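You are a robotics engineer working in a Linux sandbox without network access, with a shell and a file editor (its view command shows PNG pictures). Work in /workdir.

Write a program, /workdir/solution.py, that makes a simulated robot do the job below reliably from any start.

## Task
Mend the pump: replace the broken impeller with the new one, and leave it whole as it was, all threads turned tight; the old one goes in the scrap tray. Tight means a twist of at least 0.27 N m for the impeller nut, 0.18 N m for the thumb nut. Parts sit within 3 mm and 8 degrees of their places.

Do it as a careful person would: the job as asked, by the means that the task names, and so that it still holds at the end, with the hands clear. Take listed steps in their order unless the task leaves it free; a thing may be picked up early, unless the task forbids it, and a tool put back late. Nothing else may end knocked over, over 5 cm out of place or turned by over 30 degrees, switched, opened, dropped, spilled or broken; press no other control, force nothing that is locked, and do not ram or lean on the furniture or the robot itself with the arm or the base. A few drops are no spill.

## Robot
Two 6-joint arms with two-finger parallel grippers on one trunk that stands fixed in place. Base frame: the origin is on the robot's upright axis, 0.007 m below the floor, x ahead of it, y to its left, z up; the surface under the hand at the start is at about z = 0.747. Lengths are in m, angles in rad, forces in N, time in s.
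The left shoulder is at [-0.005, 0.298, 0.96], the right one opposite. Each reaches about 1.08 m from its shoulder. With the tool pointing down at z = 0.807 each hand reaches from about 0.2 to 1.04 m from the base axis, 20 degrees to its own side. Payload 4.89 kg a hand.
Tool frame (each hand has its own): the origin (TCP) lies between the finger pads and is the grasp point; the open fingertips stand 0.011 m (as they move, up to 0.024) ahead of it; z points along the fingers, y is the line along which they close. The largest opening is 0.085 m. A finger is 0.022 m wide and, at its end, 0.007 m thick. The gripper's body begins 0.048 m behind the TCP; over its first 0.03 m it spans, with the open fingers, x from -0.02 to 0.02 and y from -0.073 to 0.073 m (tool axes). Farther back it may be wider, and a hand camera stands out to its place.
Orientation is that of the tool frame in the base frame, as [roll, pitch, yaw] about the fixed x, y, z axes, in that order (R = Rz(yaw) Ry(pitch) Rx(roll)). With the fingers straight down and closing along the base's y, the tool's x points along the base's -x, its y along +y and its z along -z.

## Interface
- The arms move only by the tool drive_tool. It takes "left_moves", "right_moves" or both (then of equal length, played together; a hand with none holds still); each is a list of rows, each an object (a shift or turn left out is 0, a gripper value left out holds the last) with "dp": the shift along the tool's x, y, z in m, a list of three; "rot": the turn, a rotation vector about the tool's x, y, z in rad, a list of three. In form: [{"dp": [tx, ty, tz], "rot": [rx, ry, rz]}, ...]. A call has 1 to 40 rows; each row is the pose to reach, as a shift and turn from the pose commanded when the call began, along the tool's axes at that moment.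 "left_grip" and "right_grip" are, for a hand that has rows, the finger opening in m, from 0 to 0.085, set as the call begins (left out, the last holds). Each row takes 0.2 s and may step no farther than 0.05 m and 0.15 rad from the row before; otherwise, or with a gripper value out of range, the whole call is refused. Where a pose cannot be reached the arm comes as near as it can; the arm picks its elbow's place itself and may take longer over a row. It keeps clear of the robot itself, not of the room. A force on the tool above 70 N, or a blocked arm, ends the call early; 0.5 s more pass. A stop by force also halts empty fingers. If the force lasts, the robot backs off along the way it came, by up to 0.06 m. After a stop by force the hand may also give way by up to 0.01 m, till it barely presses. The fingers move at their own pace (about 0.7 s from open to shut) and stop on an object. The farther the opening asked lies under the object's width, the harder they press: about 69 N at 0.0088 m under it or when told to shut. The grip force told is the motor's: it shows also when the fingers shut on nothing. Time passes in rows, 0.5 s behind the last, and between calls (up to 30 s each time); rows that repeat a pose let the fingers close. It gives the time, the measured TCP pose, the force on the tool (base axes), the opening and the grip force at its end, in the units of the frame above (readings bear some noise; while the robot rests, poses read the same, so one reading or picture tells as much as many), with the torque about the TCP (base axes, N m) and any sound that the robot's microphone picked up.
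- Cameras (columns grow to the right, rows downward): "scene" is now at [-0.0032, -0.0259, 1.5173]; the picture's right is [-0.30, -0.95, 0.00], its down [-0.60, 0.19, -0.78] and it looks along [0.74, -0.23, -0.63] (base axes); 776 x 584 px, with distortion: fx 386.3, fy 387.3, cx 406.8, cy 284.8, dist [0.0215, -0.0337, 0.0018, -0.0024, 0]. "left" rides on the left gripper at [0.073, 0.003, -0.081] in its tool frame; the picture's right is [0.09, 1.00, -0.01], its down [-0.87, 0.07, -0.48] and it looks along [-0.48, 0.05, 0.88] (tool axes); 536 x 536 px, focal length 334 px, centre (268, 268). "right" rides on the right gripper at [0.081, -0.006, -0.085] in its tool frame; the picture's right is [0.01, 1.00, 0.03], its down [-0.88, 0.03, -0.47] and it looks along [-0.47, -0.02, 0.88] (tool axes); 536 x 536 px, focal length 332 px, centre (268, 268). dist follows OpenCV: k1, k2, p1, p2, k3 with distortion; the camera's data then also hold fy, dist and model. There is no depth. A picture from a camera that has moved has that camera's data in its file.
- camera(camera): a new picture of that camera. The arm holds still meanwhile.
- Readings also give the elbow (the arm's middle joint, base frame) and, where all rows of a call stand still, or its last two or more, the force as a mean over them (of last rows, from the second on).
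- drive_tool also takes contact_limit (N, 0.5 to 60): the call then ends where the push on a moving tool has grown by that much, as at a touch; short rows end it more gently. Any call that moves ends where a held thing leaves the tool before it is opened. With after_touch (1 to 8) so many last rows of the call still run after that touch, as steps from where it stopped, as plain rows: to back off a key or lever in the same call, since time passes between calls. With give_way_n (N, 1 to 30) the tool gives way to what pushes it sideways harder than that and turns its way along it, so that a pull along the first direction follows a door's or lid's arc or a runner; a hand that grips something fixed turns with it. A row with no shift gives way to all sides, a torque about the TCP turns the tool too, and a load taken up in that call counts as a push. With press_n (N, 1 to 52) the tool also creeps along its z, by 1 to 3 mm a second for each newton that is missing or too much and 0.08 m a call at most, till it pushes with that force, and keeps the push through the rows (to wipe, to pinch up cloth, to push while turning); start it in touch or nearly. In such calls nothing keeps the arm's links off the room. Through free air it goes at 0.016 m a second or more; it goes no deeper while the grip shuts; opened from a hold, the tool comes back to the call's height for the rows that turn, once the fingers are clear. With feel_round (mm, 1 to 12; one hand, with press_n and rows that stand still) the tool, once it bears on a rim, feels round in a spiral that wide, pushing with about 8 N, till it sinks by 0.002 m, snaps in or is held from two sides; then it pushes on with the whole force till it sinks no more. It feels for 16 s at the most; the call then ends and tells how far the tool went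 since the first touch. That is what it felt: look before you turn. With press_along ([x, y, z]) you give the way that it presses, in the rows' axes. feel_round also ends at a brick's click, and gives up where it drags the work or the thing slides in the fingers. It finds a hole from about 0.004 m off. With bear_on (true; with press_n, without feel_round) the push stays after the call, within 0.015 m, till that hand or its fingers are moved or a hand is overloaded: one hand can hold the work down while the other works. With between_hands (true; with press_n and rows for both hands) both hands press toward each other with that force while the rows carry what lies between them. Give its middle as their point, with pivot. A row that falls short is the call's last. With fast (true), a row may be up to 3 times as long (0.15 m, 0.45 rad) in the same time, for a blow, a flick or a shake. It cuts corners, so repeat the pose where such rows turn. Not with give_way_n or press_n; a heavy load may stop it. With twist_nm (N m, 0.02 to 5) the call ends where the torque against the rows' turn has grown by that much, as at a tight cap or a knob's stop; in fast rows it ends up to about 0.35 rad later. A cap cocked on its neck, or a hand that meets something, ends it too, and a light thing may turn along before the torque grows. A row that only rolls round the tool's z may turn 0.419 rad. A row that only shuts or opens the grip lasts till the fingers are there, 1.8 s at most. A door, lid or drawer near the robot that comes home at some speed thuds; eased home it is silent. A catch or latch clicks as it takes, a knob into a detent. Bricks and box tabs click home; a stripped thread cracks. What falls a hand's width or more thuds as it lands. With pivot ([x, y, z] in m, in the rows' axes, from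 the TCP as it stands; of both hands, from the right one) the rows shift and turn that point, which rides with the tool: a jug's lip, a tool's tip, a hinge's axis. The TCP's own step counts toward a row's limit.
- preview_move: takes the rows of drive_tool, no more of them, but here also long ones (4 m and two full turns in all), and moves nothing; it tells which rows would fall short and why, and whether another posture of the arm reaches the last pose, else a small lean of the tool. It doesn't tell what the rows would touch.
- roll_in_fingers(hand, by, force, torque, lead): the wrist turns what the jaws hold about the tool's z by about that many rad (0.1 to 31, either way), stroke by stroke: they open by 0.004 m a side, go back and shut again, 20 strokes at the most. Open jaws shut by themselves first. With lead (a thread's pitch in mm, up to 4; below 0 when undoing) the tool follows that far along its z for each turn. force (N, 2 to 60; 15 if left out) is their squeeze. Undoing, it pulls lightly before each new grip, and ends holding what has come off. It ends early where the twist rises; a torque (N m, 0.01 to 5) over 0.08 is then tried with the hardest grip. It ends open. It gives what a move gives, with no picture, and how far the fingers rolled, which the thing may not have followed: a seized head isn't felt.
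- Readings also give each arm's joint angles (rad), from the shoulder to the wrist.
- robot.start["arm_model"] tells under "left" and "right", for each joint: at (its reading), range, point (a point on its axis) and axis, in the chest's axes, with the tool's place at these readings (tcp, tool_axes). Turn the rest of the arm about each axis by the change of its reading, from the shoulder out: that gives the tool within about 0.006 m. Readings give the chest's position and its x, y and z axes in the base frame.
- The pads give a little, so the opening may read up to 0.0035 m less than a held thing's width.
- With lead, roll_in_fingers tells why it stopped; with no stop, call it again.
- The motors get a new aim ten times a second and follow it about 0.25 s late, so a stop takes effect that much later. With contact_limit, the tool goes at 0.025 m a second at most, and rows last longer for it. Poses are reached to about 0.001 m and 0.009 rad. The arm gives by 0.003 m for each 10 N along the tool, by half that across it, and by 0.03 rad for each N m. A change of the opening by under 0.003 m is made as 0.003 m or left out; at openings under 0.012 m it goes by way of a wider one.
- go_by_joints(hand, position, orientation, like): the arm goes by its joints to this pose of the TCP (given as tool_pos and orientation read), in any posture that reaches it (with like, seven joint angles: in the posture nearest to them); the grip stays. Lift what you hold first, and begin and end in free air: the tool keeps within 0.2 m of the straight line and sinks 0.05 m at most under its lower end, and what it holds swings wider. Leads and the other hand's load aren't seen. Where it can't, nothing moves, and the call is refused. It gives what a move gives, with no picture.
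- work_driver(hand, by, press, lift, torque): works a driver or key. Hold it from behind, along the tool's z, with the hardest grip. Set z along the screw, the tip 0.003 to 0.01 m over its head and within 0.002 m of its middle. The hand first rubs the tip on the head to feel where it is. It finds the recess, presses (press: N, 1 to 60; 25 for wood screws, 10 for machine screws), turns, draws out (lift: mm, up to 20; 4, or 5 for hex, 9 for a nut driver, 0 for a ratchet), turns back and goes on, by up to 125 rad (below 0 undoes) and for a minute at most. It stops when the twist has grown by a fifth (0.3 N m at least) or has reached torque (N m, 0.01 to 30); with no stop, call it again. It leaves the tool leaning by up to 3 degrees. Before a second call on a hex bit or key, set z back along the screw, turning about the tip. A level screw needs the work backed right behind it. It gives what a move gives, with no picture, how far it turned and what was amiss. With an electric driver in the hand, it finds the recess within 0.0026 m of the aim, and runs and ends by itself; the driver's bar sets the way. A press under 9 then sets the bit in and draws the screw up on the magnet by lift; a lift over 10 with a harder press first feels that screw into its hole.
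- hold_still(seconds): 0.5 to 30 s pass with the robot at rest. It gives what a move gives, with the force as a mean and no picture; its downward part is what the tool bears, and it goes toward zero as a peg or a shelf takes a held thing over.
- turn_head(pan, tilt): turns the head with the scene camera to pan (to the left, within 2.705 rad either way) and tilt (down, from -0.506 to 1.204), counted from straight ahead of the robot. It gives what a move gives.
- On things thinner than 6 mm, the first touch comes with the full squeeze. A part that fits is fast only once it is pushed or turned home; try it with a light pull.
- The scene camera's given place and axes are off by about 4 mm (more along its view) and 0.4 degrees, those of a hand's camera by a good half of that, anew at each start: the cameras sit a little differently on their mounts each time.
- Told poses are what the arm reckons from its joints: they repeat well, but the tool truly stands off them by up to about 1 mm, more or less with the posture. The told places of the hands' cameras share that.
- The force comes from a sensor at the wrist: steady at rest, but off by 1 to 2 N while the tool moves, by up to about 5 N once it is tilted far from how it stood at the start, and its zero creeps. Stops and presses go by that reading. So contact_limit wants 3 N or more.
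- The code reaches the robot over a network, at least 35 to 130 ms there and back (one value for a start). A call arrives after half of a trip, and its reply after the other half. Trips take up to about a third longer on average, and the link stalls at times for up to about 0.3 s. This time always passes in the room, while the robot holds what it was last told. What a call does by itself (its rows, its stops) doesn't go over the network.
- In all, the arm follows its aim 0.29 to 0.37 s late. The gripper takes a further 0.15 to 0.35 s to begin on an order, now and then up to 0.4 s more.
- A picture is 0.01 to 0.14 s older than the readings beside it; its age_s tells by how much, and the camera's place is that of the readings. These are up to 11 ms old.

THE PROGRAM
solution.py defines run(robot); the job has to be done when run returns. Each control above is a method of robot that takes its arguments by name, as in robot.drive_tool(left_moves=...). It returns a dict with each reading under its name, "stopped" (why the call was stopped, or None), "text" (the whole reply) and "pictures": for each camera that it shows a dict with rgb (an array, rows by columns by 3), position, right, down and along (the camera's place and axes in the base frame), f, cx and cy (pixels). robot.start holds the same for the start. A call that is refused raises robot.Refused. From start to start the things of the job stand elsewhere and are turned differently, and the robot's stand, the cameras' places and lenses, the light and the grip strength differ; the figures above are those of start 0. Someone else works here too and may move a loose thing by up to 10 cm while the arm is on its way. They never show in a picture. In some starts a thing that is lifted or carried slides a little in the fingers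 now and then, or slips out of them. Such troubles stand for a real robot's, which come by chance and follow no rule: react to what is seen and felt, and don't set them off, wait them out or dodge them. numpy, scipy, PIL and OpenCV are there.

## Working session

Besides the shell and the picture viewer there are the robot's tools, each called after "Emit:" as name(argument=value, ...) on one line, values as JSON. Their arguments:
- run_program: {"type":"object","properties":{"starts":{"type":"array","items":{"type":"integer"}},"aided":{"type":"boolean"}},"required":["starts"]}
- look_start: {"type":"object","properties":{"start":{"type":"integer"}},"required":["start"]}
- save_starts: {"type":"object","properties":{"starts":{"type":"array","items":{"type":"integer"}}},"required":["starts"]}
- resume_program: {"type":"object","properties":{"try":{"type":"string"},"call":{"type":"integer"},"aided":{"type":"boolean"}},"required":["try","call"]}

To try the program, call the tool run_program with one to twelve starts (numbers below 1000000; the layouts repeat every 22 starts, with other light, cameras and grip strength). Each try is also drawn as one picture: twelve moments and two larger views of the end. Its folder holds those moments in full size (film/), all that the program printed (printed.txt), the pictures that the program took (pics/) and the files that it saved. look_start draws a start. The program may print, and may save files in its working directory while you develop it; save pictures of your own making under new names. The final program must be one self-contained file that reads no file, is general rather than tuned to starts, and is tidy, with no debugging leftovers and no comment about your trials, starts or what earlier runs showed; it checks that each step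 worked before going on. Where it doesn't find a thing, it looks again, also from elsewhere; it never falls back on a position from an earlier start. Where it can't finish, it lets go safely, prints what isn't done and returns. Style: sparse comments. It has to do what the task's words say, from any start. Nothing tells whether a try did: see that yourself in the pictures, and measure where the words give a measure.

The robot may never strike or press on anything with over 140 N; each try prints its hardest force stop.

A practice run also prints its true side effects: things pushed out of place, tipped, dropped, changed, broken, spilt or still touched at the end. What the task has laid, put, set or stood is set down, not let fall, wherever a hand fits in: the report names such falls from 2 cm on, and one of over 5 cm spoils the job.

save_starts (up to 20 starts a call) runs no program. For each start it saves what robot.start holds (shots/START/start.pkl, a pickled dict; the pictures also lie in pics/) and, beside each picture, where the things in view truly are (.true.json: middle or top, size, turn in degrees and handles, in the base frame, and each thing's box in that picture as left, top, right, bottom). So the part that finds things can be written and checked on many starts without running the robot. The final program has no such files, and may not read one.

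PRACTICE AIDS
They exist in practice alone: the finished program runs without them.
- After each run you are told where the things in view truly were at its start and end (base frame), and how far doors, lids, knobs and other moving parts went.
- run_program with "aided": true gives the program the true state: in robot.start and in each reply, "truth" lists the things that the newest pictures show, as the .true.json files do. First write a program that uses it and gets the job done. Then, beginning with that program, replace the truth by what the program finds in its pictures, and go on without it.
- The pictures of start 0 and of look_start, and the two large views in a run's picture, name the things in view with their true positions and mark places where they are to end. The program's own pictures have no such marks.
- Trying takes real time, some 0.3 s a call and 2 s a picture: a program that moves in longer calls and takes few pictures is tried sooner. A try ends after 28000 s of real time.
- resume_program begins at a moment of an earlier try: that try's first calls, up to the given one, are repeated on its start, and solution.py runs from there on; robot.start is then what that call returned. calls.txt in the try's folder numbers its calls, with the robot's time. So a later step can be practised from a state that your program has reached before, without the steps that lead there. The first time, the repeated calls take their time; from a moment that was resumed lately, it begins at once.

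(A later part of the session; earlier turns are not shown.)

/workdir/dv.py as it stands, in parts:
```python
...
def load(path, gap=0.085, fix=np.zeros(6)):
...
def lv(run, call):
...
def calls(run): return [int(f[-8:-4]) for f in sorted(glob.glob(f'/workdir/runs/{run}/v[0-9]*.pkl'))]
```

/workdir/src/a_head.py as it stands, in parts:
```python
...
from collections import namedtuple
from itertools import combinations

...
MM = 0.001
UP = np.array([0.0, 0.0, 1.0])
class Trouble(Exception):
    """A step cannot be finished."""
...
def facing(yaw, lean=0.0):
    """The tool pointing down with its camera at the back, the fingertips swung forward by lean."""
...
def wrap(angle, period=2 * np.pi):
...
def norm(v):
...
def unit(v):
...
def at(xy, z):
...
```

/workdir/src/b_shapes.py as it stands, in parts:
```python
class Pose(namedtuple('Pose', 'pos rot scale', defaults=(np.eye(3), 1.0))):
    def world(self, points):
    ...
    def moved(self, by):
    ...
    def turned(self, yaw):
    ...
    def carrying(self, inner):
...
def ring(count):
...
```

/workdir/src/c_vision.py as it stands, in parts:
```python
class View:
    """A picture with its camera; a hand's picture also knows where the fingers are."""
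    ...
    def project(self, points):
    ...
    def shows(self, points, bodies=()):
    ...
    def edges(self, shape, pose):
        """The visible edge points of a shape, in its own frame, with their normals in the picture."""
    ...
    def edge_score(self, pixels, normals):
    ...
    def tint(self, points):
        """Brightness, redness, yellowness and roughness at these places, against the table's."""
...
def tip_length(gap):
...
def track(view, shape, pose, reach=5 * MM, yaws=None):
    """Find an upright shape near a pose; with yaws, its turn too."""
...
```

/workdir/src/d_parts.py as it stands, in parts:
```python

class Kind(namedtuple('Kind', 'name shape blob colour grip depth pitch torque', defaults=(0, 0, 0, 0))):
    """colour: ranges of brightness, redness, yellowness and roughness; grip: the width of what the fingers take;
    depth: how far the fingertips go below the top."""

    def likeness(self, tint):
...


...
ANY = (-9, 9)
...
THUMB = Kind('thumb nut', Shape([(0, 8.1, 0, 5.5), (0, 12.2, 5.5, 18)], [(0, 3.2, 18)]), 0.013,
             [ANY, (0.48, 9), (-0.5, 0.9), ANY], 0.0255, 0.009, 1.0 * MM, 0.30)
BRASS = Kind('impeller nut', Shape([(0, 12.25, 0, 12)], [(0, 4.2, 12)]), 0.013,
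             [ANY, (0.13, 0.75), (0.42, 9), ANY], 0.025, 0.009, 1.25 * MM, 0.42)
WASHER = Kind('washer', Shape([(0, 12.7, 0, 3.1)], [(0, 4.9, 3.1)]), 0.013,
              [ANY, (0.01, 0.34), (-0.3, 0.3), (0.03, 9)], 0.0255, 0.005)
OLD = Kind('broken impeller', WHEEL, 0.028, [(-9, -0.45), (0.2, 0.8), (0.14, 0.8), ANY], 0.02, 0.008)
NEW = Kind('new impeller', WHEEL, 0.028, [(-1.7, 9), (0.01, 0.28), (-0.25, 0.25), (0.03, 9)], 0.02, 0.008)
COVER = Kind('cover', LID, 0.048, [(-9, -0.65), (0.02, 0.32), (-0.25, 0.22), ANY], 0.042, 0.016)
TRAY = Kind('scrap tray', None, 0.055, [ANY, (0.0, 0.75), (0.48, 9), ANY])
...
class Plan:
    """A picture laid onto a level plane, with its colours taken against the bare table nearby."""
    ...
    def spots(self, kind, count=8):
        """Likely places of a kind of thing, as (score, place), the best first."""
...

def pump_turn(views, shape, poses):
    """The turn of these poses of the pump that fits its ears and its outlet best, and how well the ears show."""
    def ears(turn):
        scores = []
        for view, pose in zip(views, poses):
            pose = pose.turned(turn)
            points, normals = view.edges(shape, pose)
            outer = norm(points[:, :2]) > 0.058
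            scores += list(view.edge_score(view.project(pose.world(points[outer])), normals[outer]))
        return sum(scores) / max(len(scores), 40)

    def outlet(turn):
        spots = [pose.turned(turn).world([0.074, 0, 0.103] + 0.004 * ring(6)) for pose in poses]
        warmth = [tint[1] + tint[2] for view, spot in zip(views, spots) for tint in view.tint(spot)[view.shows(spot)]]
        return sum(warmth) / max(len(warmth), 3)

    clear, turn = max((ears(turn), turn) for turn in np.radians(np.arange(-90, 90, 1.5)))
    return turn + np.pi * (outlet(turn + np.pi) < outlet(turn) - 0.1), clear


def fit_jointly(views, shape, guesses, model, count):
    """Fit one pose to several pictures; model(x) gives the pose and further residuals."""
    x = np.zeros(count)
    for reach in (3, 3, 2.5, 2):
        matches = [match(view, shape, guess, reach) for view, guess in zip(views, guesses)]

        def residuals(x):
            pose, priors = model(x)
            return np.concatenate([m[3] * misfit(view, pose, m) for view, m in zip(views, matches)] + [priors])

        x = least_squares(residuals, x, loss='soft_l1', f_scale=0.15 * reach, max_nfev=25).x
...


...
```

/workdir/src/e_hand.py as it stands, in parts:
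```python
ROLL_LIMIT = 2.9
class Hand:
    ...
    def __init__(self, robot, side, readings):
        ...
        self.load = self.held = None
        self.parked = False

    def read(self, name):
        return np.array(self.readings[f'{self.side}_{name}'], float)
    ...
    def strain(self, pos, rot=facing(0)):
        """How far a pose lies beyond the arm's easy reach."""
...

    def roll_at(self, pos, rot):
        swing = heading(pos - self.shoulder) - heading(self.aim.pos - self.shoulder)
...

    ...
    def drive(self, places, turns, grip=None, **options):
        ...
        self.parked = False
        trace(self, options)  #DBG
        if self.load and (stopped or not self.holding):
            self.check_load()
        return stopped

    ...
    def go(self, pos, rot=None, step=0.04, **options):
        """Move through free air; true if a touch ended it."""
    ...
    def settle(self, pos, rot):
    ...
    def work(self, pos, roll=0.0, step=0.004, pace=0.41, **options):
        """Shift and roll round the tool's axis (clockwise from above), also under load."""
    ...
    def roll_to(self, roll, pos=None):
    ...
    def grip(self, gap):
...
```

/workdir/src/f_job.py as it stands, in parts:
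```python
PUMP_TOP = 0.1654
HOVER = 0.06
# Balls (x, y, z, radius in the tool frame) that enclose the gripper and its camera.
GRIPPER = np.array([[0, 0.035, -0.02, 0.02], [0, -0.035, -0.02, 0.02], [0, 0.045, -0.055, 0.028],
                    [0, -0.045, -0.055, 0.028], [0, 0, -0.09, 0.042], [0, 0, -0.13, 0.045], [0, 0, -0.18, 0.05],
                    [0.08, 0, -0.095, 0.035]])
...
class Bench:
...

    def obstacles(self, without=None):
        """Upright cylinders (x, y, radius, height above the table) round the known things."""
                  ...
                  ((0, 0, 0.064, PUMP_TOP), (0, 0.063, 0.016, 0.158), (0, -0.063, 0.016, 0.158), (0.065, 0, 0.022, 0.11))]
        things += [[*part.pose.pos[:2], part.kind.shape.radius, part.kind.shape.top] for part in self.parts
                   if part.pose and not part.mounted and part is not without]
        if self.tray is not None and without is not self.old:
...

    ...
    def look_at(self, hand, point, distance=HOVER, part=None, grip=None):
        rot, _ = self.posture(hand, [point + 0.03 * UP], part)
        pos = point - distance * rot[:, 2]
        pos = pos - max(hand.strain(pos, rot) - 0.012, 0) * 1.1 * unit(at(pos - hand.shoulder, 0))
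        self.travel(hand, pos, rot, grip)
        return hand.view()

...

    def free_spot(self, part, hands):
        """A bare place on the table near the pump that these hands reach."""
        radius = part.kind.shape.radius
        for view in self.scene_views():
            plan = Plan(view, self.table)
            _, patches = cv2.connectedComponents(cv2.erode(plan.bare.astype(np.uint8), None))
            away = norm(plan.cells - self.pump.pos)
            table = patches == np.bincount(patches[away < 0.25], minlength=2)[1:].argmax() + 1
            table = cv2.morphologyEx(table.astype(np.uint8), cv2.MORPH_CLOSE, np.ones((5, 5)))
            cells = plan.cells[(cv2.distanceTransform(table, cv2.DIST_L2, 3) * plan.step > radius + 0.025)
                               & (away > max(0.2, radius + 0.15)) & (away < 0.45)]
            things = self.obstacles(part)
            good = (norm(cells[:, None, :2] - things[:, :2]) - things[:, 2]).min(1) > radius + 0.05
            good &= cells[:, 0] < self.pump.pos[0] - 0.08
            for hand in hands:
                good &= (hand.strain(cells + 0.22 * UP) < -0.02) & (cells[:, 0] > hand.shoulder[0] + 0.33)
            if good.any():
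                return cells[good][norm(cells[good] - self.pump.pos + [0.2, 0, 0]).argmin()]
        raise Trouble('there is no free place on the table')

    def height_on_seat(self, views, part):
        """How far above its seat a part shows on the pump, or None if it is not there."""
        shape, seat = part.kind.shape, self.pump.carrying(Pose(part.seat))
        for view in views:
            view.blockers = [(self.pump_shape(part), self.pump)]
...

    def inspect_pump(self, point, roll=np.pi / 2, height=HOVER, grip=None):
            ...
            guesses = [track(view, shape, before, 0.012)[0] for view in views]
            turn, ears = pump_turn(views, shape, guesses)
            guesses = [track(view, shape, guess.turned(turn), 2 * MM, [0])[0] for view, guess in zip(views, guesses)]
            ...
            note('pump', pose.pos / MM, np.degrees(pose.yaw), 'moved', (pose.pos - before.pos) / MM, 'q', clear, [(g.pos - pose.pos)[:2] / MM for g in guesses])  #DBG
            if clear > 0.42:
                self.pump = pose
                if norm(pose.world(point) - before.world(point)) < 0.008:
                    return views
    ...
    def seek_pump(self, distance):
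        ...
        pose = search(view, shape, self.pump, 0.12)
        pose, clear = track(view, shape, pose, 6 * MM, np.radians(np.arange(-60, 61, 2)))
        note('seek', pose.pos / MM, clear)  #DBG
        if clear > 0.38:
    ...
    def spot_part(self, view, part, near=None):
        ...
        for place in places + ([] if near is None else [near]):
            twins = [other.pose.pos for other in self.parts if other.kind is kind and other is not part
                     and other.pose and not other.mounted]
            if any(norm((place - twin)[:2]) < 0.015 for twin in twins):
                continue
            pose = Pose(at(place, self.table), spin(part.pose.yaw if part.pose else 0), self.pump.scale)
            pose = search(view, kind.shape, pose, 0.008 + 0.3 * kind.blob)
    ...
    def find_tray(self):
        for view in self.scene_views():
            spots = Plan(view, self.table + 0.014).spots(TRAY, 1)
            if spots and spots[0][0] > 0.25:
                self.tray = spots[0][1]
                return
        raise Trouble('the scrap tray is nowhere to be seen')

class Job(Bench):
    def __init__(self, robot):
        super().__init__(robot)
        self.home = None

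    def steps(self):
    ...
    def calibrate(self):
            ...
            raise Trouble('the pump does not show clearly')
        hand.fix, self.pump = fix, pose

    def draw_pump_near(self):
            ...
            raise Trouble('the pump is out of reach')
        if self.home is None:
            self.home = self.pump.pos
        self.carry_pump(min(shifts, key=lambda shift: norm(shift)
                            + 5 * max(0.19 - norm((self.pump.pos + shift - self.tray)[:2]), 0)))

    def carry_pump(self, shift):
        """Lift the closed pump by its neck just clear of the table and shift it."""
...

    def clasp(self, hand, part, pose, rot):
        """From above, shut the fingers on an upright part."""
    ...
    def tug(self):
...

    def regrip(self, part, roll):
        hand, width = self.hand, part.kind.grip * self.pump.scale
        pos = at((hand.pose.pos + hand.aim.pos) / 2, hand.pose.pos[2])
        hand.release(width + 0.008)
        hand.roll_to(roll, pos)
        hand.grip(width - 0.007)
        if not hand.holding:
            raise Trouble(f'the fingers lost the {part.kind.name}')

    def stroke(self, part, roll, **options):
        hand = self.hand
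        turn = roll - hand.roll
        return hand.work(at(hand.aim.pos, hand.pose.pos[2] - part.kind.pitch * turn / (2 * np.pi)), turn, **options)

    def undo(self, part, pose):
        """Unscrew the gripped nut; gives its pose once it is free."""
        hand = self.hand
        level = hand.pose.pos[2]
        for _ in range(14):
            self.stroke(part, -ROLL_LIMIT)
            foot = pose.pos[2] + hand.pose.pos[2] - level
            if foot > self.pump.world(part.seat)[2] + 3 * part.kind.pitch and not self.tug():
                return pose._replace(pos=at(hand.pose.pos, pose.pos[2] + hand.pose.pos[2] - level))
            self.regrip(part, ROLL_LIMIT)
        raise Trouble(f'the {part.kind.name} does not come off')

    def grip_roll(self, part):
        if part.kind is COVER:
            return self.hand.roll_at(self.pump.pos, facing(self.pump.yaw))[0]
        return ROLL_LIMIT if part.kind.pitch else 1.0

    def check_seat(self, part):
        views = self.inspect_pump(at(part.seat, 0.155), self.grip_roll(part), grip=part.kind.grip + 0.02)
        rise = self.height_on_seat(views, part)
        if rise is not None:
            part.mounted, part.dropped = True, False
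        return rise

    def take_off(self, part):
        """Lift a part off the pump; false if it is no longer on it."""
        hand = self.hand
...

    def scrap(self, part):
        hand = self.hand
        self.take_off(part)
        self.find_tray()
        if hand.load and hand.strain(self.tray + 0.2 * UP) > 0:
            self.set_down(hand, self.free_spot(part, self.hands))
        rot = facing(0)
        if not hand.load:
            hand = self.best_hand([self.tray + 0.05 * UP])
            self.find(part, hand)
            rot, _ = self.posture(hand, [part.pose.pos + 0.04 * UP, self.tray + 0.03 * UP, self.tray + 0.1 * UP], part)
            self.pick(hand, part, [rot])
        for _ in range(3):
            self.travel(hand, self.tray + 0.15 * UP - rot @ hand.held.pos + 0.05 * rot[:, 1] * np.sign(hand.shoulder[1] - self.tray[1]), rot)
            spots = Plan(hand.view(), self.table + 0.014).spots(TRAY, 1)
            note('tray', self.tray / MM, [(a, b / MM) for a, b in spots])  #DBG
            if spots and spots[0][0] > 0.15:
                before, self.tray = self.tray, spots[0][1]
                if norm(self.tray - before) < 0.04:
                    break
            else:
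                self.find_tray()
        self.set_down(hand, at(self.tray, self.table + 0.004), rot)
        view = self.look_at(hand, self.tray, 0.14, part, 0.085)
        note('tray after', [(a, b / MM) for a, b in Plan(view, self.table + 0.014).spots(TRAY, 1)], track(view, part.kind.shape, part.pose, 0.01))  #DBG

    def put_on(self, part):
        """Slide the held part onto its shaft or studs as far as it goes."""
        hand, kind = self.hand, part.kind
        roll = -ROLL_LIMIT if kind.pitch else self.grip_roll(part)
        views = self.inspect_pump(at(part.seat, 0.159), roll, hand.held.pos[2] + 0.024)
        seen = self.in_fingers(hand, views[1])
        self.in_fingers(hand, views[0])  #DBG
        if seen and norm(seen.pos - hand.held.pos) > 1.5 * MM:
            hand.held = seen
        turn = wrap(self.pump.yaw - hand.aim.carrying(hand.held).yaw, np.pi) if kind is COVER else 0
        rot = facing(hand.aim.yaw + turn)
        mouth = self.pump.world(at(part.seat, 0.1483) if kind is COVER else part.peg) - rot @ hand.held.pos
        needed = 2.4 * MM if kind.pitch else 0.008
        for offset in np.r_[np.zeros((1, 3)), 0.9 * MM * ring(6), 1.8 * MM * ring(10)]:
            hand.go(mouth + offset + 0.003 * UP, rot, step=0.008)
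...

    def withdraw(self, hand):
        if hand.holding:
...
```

```bash
cd /workdir && cat > t3.py <<'E'
from dv import *
K={'broken impeller':OLD,'new impeller':NEW,'impeller washer':WASHER,'impeller nut':BRASS,'intake cover':COVER,'thumb nut':THUMB}
for r in sys.argv[1:]:
    out={}
    for c in calls(r)[:60]:
        v=lv(r,c)
        if not v.tool or not v.truth: continue
        closed=any(t['name']=='intake cover' and t['centre'][2]>0.83 for t in v.truth)
        for t in v.truth:
            k=K.get(t['name'])
            if not k or (closed and t['centre'][2]>0.8 and k not in (COVER,THUMB)) or (v.d['load'] and norm(np.array(t['centre'])-v.tool.pos)<0.06): continue
            pose=Pose(at(t['centre'],t['foot_top_z'][0]),np.eye(3),0.97)
            if norm(pose.pos-v.pos)>0.33: continue
            _, radius, _, top = k.shape.cylinders[k.shape.cylinders[:, 1].argmax()]
            p=pose.world(0.72*radius*ring(24)+top*UP); p=p[v.shows(p)]
            if len(p)>12: out.setdefault((k.name,t['centre'][2]>0.8),[]).append(np.median(v.tint(p)[:,:3],axis=0))
    print(r)
    for key,a in sorted(out.items()):
        if 'impeller' in key[0] and 'nut' not in key[0]: print('  ',key,len(a),np.round(np.min(a,0),2),np.round(np.max(a,0),2))
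E
python3 t3.py 015_start0 015_start2 015_start20 015_start21 $(cd runs; ls -d 013_* )
```

```text
015_start0
   ('broken impeller', False) 8 [-1.41  0.36  0.06] [-1.    0.37  0.08]
   ('broken impeller', True) 8 [-1.88  0.36  0.06] [-1.48  0.41  0.13]
015_start2
   ('broken impeller', False) 1 [-0.9   0.4   0.37] [-0.9   0.4   0.37]
   ('broken impeller', True) 8 [-1.8   0.37  0.33] [-1.21  0.44  0.56]
   ('new impeller', False) 3 [-0.42  0.13  0.06] [-0.02  0.15  0.09]
   ('new impeller', True) 12 [-1.08  0.14  0.07] [-0.52  0.19  0.18]
015_start20
   ('broken impeller', False) 2 [-1.06  0.38  0.25] [-0.99  0.39  0.27]
   ('broken impeller', True) 8 [-1.47  0.42  0.2 ] [-1.08  0.48  0.29]
   ('new impeller', False) 2 [-0.25  0.18  0.05] [-0.14  0.19  0.05]
   ('new impeller', True) 9 [-0.7   0.18  0.03] [-0.49  0.19  0.06]
015_start21
   ('broken impeller', False) 2 [-1.23  0.43  0.37] [-0.86  0.46  0.46]
   ('broken impeller', True) 8 [-1.84  0.4   0.33] [-1.06  0.53  0.57]
   ('new impeller', False) 3 [-0.35  0.15  0.04] [-0.1   0.18  0.09]
013_start0
013_start13
013_start15
013_start17
013_start19
013_start2
013_start21
013_start3
013_start4
013_start9
```

```bash
cd /workdir && python3 - <<'E'
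def sub(p, *pairs):
    s=open(p).read()
    for a,b in pairs:
        assert s.count(a)==1,(s.count(a),a)
        s=s.replace(a,b)
    open(p,'w').write(s)
def between(p,a,b,new):
    s=open(p).read(); i=s.index(a); j=s.index(b,i+1); open(p,'w').write(s[:i]+new+s[j:])
open('ed.py','w').write('''def sub(p, *pairs):
    s=open(p).read()
    for a,b in pairs:
        assert s.count(a)==1,(s.count(a),a)
        s=s.replace(a,b)
    open(p,'w').write(s)
def between(p,a,b,new):
    s=open(p).read(); assert s.count(a)==1,(s.count(a),a); i=s.index(a); j=s.index(b,i+1); open(p,'w').write(s[:i]+new+s[j:])
A,B,C,D,E,F=['/workdir/src/'+n+'.py' for n in ('a_head','b_shapes','c_vision','d_parts','e_hand','f_job')]
''')
D='src/d_parts.py'
between(D,'def pump_turn(','def fit_jointly(','''def pump_turn(views, shape, poses):
    """The turn of these poses of the pump that fits its ears best."""
    def ears(turn):
        scores = []
        for view, pose in zip(views, poses):
            pose = pose.turned(turn)
            points, normals = view.edges(shape, pose)
            outer = norm(points[:, :2]) > 0.058
            scores += list(view.edge_score(view.project(pose.world(points[outer])), normals[outer]))
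        return sum(scores) / max(len(scores), 40)

    return max(np.radians(np.arange(-90, 90, 1.5)), key=ears)


def tray_seen(view, table):
    """The middle of the scrap tray, if enough of it shows."""
    plan = Plan(view, table + 0.018)
    for _, place in plan.spots(TRAY, 3):
        yellow = (TRAY.likeness(plan.tint) * plan.seen > 0.5) & (norm(plan.cells - place) < 0.14)
        _, patches, sizes, _ = cv2.connectedComponentsWithStats(
            cv2.morphologyEx(yellow.astype(np.uint8), cv2.MORPH_OPEN, np.ones((3, 3))))
        cells = plan.cells[(patches > 0) & (sizes[patches, cv2.CC_STAT_AREA] * plan.step ** 2 > 0.0012)]
        if len(cells):
            middle, sides, _ = cv2.minAreaRect(cells[:, :2].astype(np.float32))
            if 0.085 < min(sides) < 0.15 and 0.115 < max(sides) < 0.185:
                return at(middle, table)
    return None


''')
sub(D,("grip depth pitch torque', defaults=(0, 0, 0, 0))","grip depth pitch torque press', defaults=(0,) * 5)"),
 ('''    depth: how far the fingertips go below the top."""''','''    depth: how far the fingertips go below the top; press: the push that keeps the pump still under the torque."""'''),
 ("1.0 * MM, 0.30)","1.0 * MM, 0.18, 20)"),("[ANY, (0.13, 0.75), (0.42, 9), ANY], 0.025, 0.009, 1.25 * MM, 0.42)","[ANY, (0.05, 0.85), (0.35, 9), ANY], 0.025, 0.009, 1.25 * MM, 0.27, 32)"),
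 ("(0.2, 0.8), (0.14, 0.8)","(0.24, 0.9), (-0.2, 0.9)"))
E
cat > t4.py <<'E'
from dv import *
for r in sys.argv[1:]:
    S=pickle.load(open(f'runs/{r}/state4.pkl','rb')); out=[]
    for c in calls(r)[:62]:
        v=lv(r,c); T=[t['top'] for t in v.truth or [] if t['name']=='scrap']
        if v.d.get('load'): v.blockers=[([k for k in (THUMB,BRASS,WASHER,NEW,OLD,COVER) if k.name==v.d['load']][0].shape,v.tool.carrying(Pose(*v.d['held'])))]
        if T: TT=T[0]
        m=tray_seen(v,S['table'])
        if m is not None: out.append(f"{c}{'' if v.tool else 's'}:{norm((m-TT)[:2])/MM:.0f}")
        elif not v.tool: out.append(f'{c}s:-')
    print(r,*out)
out=[]
for f in sorted(glob.glob('shots/*/start.pkl')):
    S=pickle.load(open(f,'rb')); T=json.load(open(glob.glob(f[:-9]+'pics/*scene*.true.json')[0]))
    T=T if isinstance(T,list) else T['things']
    t=[t['top'] for t in T if t['name']=='scrap']; m=tray_seen(View(S['pictures']['scene']),t[0][2]-0.004 if t else 0.74)
    out.append(f.split('/')[1]+':'+('-' if m is None else '?' if not t else '%.0f'%(norm((m-t[0])[:2])/MM)))
print(*out)
E
python3 t4.py 015_start0 015_start2 015_start20 015_start21
```

```text
015_start0 3s:11 4s:11 5s:10 14:45 25:15 72s:11 128s:11 151s:11 209s:11 220:12 230s:10 241:9 253s:10 254s:11 266s:9 276s:11 286s:12 296s:8 305:2 314s:8 320s:9
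015_start2 3s:7 4s:7 5s:7 29:12 72s:7 128s:- 151s:28 202s:- 221s:- 241s:- 245:1 253:2 254s:7 269s:7 369:29
015_start20 3s:8 4s:8 5s:8 13:6 14:6 20:16 49:8 51:2 53:1 101:2 102s:9 166s:9 177:1 189s:8 200:16 202:10 244s:8 267s:8 287s:9 288s:8 308:2 317:1 318s:9 443:1 489:16 491:10
015_start21 3s:15 4s:14 5s:15 39:25 40:25 55:5 96s:16 147s:- 169s:- 218s:- 240s:- 262s:- 263s:- 267s:14 269s:13 271s:15 273s:15 280s:- 284s:15 296:1 304:3 305s:14 317s:14 321s:14 323s:13 325s:16 327s:15
0:11 1:5 10:7 100:9 101:16 102:4 103:3 104:6 105:10 106:3 107:6 108:8 109:21 11:8 110:9 111:6 12:9 13:12 14:2 15:4 16:2 17:6 18:4 19:14 2:7 20:7 21:15 22:8 23:5 24:6 3:9 35:8 4:9 42:7 43:6 44:28 45:4 5:3 6:5 7:7 8:7 9:1
```

```bash
cd /workdir && cat > e1.py <<'E'
from ed import *
between(F,'    def free_spot(','    def height_on_seat(','''    def free_spot(self, part, hands):
        """A bare place on the table near the pump that these hands reach."""
        radius = part.kind.shape.radius
        for view in self.scene_views():
            plan = Plan(view, self.table)
            _, patches = cv2.connectedComponents(cv2.erode(plan.bare.astype(np.uint8), None))
            away = norm(plan.cells - self.pump.pos)
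            table = patches == np.bincount(patches[away < 0.25], minlength=2)[1:].argmax() + 1
            table = cv2.morphologyEx(table.astype(np.uint8), cv2.MORPH_CLOSE, np.ones((5, 5)))
            cells = plan.cells[(cv2.distanceTransform(table, cv2.DIST_L2, 3) * plan.step > radius + 0.025)
                               & (away > radius + 0.15) & (away < 0.45)]
            things = self.obstacles(part)
            space = (norm(cells[:, None, :2] - things[:, :2]) - things[:, 2]).min(1) - radius
            good = (space > 0.03) & (cells[:, 0] < self.pump.pos[0])
            for hand in hands:
                good &= (hand.strain(cells + 0.22 * UP) < -0.02) & (cells[:, 0] > hand.shoulder[0] + 0.33)
            cost = norm(cells - self.pump.pos + [0.21, 0, 0]) + 10 * np.maximum(0.05 - space, 0)
            if len(hands) == 1:
                cost += 1.5 * np.maximum((cells[:, 1] - self.pump.pos[1]) * -np.sign(hands[0].shoulder[1]), 0)
            if good.any():
                return cells[good][cost[good].argmin()]
        raise Trouble('there is no free place on the table')

''')
sub(F,("turn, ears = pump_turn","turn = pump_turn"),
('''            if clear > 0.42:
                self.pump = pose
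''','''            if clear > 0.5:
                self.pump = pose
'''),
('''        pose, clear = track(view, shape, pose, 6 * MM, np.radians(np.arange(-60, 61, 2)))
''','''        pose = track(view, shape, pose, 4 * MM)[0]
        pose, clear = track(view, shape, pose.turned(pump_turn([view], shape, [pose])), 2 * MM, [0])
'''),
('''            twins = [other.pose.pos for other in self.parts if other.kind is kind and other is not part
                     and other.pose and not other.mounted]
            if any(norm((place - twin)[:2]) < 0.015 for twin in twins):
                continue
''','''            if any(norm((place - other.pose.pos)[:2]) < other.kind.blob + 0.004 for other in self.loose(part)):
                continue
'''),
('''part.kind.shape.top] for part in self.parts
                   if part.pose and not part.mounted and part is not without]''','''part.kind.shape.top] for part in self.loose(without)]'''),
('''    def obstacles(''','''    def loose(self, without=None):
        return [part for part in self.parts if part.pose and not part.mounted and part is not without]

    def obstacles('''),
('''            spots = Plan(view, self.table + 0.014).spots(TRAY, 1)
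            if spots and spots[0][0] > 0.25:
                self.tray = spots[0][1]
                return
''','''            tray = tray_seen(view, self.table)
            if tray is not None:
                self.tray = tray
                return
'''),
('''        if self.home is None:
            self.home = self.pump.pos
        self.carry_pump(min(shifts, key=lambda shift: norm(shift)
                            + 5 * max(0.19 - norm((self.pump.pos + shift - self.tray)[:2]), 0)))
''','''        shift = min(shifts, key=lambda shift: norm(shift) + 5 * max(0.19 - norm((self.pump.pos + shift - self.tray)[:2]), 0))
        self.drawn = self.drawn + self.carry_pump(shift)
'''),
('''        hand.fix, self.pump = fix, pose
''','''        hand.fix, self.pump, self.home = fix, pose, pose._replace(pos=pose.pos - self.drawn)
'''),
('''        self.home = None
''','''        self.home, self.drawn = None, np.zeros(3)
'''),
)
between(F,'    def carry_pump(','    def clasp(','''    def carry_pump(self, shift, turn=0.0):
        """Lift the closed pump by its neck just clear of the table, and shift and turn it; gives the shift made."""
        hand, neck = self.hand, self.pump.world([0, 0, PUMP_TOP])
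        rot, _ = self.posture(hand, [neck + 0.04 * UP, neck + shift + 0.04 * UP])
        self.travel(hand, neck - 0.05 * rot[:, 2], rot, COVER.grip + 0.02)
        self.pump = track(hand.view(), self.pump_shape(), self.pump, 0.01, [0])[0]
        self.clasp(hand, self.cover, self.pump.carrying(Pose(self.cover.seat)), rot)
        hand.grip(0)
        start, level = hand.aim.pos, hand.pose.pos[2]
        for rise in np.arange(6, 19, 2) * MM:
            hand.work(start + rise * UP, step=2 * MM)
            if hand.pose.pos[2] > level + 1.5 * MM:
                break
        if hand.holding:
            hand.work(hand.aim.pos + shift, -turn, pace=0.08, contact_limit=25)
        hand.work(at(hand.aim.pos, start[2]), step=1.5 * MM)
        shift = at(hand.aim.pos - start, 0)
        self.pump = self.pump.moved([*shift, 0, 0, turn])
        hand.release(COVER.grip + 0.016)
        hand.go(hand.aim.pos - 0.04 * rot[:, 2])
        return shift

    def put_back(self):
        for _ in range(5):
            shift, turn = self.home.pos - self.pump.pos, wrap(self.home.yaw - self.pump.yaw)
            if abs(turn) > 0.08:
                self.carry_pump(0 * shift, turn)
            elif norm(shift) > 0.005:
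                self.carry_pump(shift)
            else:
                return
            self.seek_pump(0.07)
        raise Trouble('the pump does not come back to its place')

''')
between(F,'    def regrip(','    def grip_roll(','''    def regrip(self, part, roll):
        hand, width = self.hand, part.kind.grip * self.pump.scale
        pos = at((hand.pose.pos + hand.aim.pos) / 2, hand.pose.pos[2])
        hand.release(width + 0.008)
        if norm(hand.aim.rot[:2, 2]) > 0.008:
            hand.go(pos, facing(hand.aim.yaw))
        hand.roll_to(roll, pos)
        hand.grip(width - 0.007)
        if not hand.holding:
            raise Trouble(f'the fingers lost the {part.kind.name}')

    def stroke(self, part, roll, **options):
        hand = self.hand
        turn = roll - hand.roll
        return hand.work(at(hand.aim.pos, hand.pose.pos[2] - part.kind.pitch * turn / (2 * np.pi)), turn, **options)

    @contextmanager
    def bearing_down(self, part, lean=0.0):
        """Hold the pump on the table through the gripped nut, leaning toward the pump's middle."""
        hand = self.hand
        tilt = lean * np.cross(unit(self.pump.rot @ at(part.seat, 0)), UP)

        def shift(turn, rise):
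            lever = 0.019 * hand.aim.rot[:, 2]
            hand.drive([hand.aim.pos + lever - turned(turn) @ lever + rise * UP], [turn @ hand.aim.rot])

        shift(tilt, -part.kind.press / STIFFNESS)
        note('bear', hand.read('ft_force'), hand.read('ft_torque'))  #DBG
        yield
        shift(-tilt, hand.pose.pos[2] - hand.aim.pos[2])

    def undo(self, part, pose):
        """Unscrew the gripped nut; gives its pose once it is free."""
        hand = self.hand
        level = hand.pose.pos[2]
        hand.grip(0)
        with self.bearing_down(part):
            hand.work(hand.aim.pos, -0.8)
        for _ in range(14):
            self.stroke(part, -ROLL_LIMIT)
            foot = pose.pos[2] + hand.pose.pos[2] - level
            if foot > self.pump.world(part.seat)[2] + 3 * part.kind.pitch and not self.tug():
                return pose._replace(pos=at(hand.pose.pos, pose.pos[2] + hand.pose.pos[2] - level))
            self.regrip(part, ROLL_LIMIT)
        raise Trouble(f'the {part.kind.name} does not come off')

''')
between(F,'    def scrap(','    def withdraw(','''    def scrap(self, part):
        hand = self.hand
        self.take_off(part)
        if hand.load and hand.strain(self.tray + 0.2 * UP) > 0:
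            self.set_down(hand, self.free_spot(part, self.hands))
        rot = facing(0)
        if not hand.load:
            hand = self.best_hand([self.tray + 0.06 * UP])
            self.find(part, hand)
            rot, _ = self.posture(hand, [part.pose.pos + 0.04 * UP, self.tray + 0.04 * UP, self.tray + 0.11 * UP], part)
            self.pick(hand, part, [rot])
        for _ in range(3):
            beside = 0.05 * rot[:, 1] * np.sign(hand.shoulder[1] - self.tray[1])
            self.travel(hand, hand.within_reach(self.tray + 0.16 * UP - rot @ hand.held.pos + beside, rot), rot)
            tray = tray_seen(hand.view(), self.table)
            note('tray', self.tray / MM, tray is not None and tray / MM)  #DBG
            if tray is None:
                self.find_tray()
            else:
                self.tray, before = tray, self.tray
                if norm(tray - before) < 0.04:
                    break
        if hand.strain(self.tray + 0.04 * UP, rot) > 0.02:
            raise Trouble('the scrap tray is out of reach')
        self.set_down(hand, at(self.tray, self.table + 0.004), rot)
        view = self.look_at(hand, self.tray, 0.15, part, 0.085)
        tray = tray_seen(view, self.table)
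        pose, clear = track(view, part.kind.shape, part.pose, 0.01)
        note('tray after', tray is not None and tray / MM, pose.pos / MM, clear)  #DBG
        if tray is None or clear < 0.45 or norm((pose.pos - tray)[:2]) > 0.025:
            raise Trouble('the broken impeller is not in the scrap tray')

    def put_on(self, part):
        """Slide the held part onto its shaft or studs, or start it on its thread."""
        hand, kind = self.hand, part.kind
        roll = -ROLL_LIMIT if kind.pitch else self.grip_roll(part)
        views = self.inspect_pump(at(part.seat, 0.159), roll, hand.held.pos[2] + 0.024)
        seen = self.in_fingers(hand, views[1]) or self.in_fingers(hand, views[0])
        if seen is None or norm(seen.pos - hand.held.pos) > 2.2 * MM:
            raise Trouble(f'the {kind.name} has slid in the fingers')
        turn = wrap(self.pump.yaw - hand.aim.carrying(seen).yaw, np.pi) if kind is COVER else 0
        rot = facing(hand.aim.yaw + turn)
        mouth = self.pump.world(at(part.seat, 0.1483) if kind is COVER else part.peg) - rot @ hand.held.pos
        needed = 2 * MM if kind.pitch else 0.008
        for offset in PROBES:
            hand.go(mouth + offset + 0.004 * UP, rot, step=0.008)
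            hand.settle(mouth + offset + 0.004 * UP, rot)
            hand.lower(0.015)
            depth = mouth[2] - hand.pose.pos[2]
            note('sunk', depth / MM, offset / MM)  #DBG
            if depth > needed and (self.start_thread(part) if kind.pitch else self.push_home(part, rot)):
                hand.load, part.mounted = None, True
                return
            if kind.pitch:
                needed = min(needed, depth + 2.8 * MM)
            if depth > needed:
                hand.go(at(hand.aim.pos, mouth[2] + 0.004), step=0.004)
        raise Trouble(f'the {kind.name} does not go on')

    def push_home(self, part, rot):
        hand = self.hand
        level = (self.pump.world(part.seat) - rot @ hand.held.pos)[2]
        hand.go(at(hand.aim.pos, level + 0.003), rot, step=0.003, contact_limit=8)
        hand.go(hand.aim.pos - 0.01 * UP, step=MM, contact_limit=5)
        note('seated', (hand.pose.pos[2] - level) / MM)  #DBG
        return hand.pose.pos[2] < level + 0.005

    def start_thread(self, part):
        hand = self.hand
        self.stroke(part, ROLL_LIMIT, press_n=4)
        hand.aim = hand.aim.moved([0, 0, -1.6 * MM, 0, 0, 0])
        return self.tug()

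    def run_down(self, part):
        """Turn the gripped nut till it meets its seat."""
        hand, kind = self.hand, part.kind
        level = self.pump.world(part.seat + (kind.shape.top - kind.depth) * UP)[2] + tip_length(kind.grip)
        for _ in range(10):
            self.regrip(part, -ROLL_LIMIT)
            near = hand.pose.pos[2] < level + 2.8 * MM
            note('left', (hand.pose.pos[2] - level) / MM)  #DBG
            if self.stroke(part, ROLL_LIMIT, twist_nm=0.1 if near else 0.13, pace=0.15 if near else 0.41):
                return
        raise Trouble(f'the {part.kind.name} does not come to its seat')

    def nip_up(self, part):
        """Tighten a seated nut with a swift turn, which the pump's mass helps to resist; gives the twist felt."""
        hand, kind = self.hand, part.kind
        self.regrip(part, np.clip(self.grip_roll(self.cover), -1.5, 1.5) - 0.5)
        zero = hand.idle_twist
        hand.grip(0)
        hand.work(hand.aim.pos, -0.85)
        with self.bearing_down(part, 0.035):
            twists = [0.0]
            for count, turn in enumerate([1.22] + [0.07] * 9):
                hand.work(hand.aim.pos, turn)
                twists.append(hand.read('ft_torque')[2] - zero)
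                if min(twists[-2:]) > kind.torque * (1.75 - 0.05 * count):
                    break
        note('twists', twists, zero, hand.read('ft_force'))  #DBG
        return sorted(twists)[-2]

    def tighten(self, part):
        for _ in range(4):
            self.run_down(part)
            twist = self.nip_up(part)
            if twist > 1.15 * part.kind.torque:
                return
            if twist > 0.08:
                break
        raise Trouble(f'the {part.kind.name} does not get tight')

    def mount(self, part):
        hand, kind = self.hand, part.kind
        rise = self.check_seat(part) if part.mounted or part.dropped else None
        if rise is None:
            part.mounted = False
            self.fetch(part)
            self.put_on(part)
        elif kind.pitch:
            self.clasp(hand, part, self.pump.carrying(Pose(part.seat + rise * UP)), facing(hand.aim.yaw))
            with self.bearing_down(part):
                hand.work(hand.aim.pos, -1.2)
        if kind.pitch:
            self.tighten(part)
        self.withdraw(hand)
        rise = self.check_seat(part)
        if rise is None or rise > 2 * MM:
            raise Trouble(f'the {kind.name} is not on its seat')

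''')
sub(F,('''        pos = point - distance * rot[:, 2]
        pos = pos - max(hand.strain(pos, rot) - 0.012, 0) * 1.1 * unit(at(pos - hand.shoulder, 0))
        self.travel(hand, pos, rot, grip)
''','''        self.travel(hand, hand.within_reach(point - distance * rot[:, 2], rot), rot, grip)
'''),
('''HOVER = 0.06
''','''HOVER = 0.06
STIFFNESS = 1900
PROBES = np.r_[np.zeros((1, 3)), 0.8 * ring(3), -0.8 * ring(3), np.zeros((1, 3)), 1.6 * ring(8)] * MM
'''))
sub(A,('from itertools','from contextlib import contextmanager\nfrom itertools'))
sub(E,('''    def roll_at(''','''    def within_reach(self, pos, rot):
        return pos - 1.1 * max(self.strain(pos, rot) - 0.012, 0) * unit(at(pos - self.shoulder, 0))

    def roll_at('''),
('''        self.parked = False

    def read''','''        self.parked, self.idle_twist = False, 0.0

    def read'''),
('''        trace(self, options)  #DBG
''','''        trace(self, options)  #DBG
        if not stopped and not self.holding:
            self.idle_twist += 0.3 * (self.read('ft_torque')[2] - self.idle_twist)
'''))
E
python3 e1.py && python3 build.py
```

```text
1347 lines
```

```bash
cd /workdir && python3 - <<'E'
from ed import *
sub(F,('''            hand.work(hand.aim.pos + shift, -turn, pace=0.08, contact_limit=25)
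''','''            shares = np.linspace(0, 1, 25)[1:, None]
            hand.drive(hand.aim.pos + shares * shift, shares * turn * rot[2], contact_limit=25)
'''),('''            with self.bearing_down(part):
                hand.work(hand.aim.pos, -1.2)
''','''            with self.bearing_down(part):
                hand.work(hand.aim.pos, -1.2 if rise < 3 * MM else 0)
'''))
E
python3 build.py
```

```text
1348 lines
```

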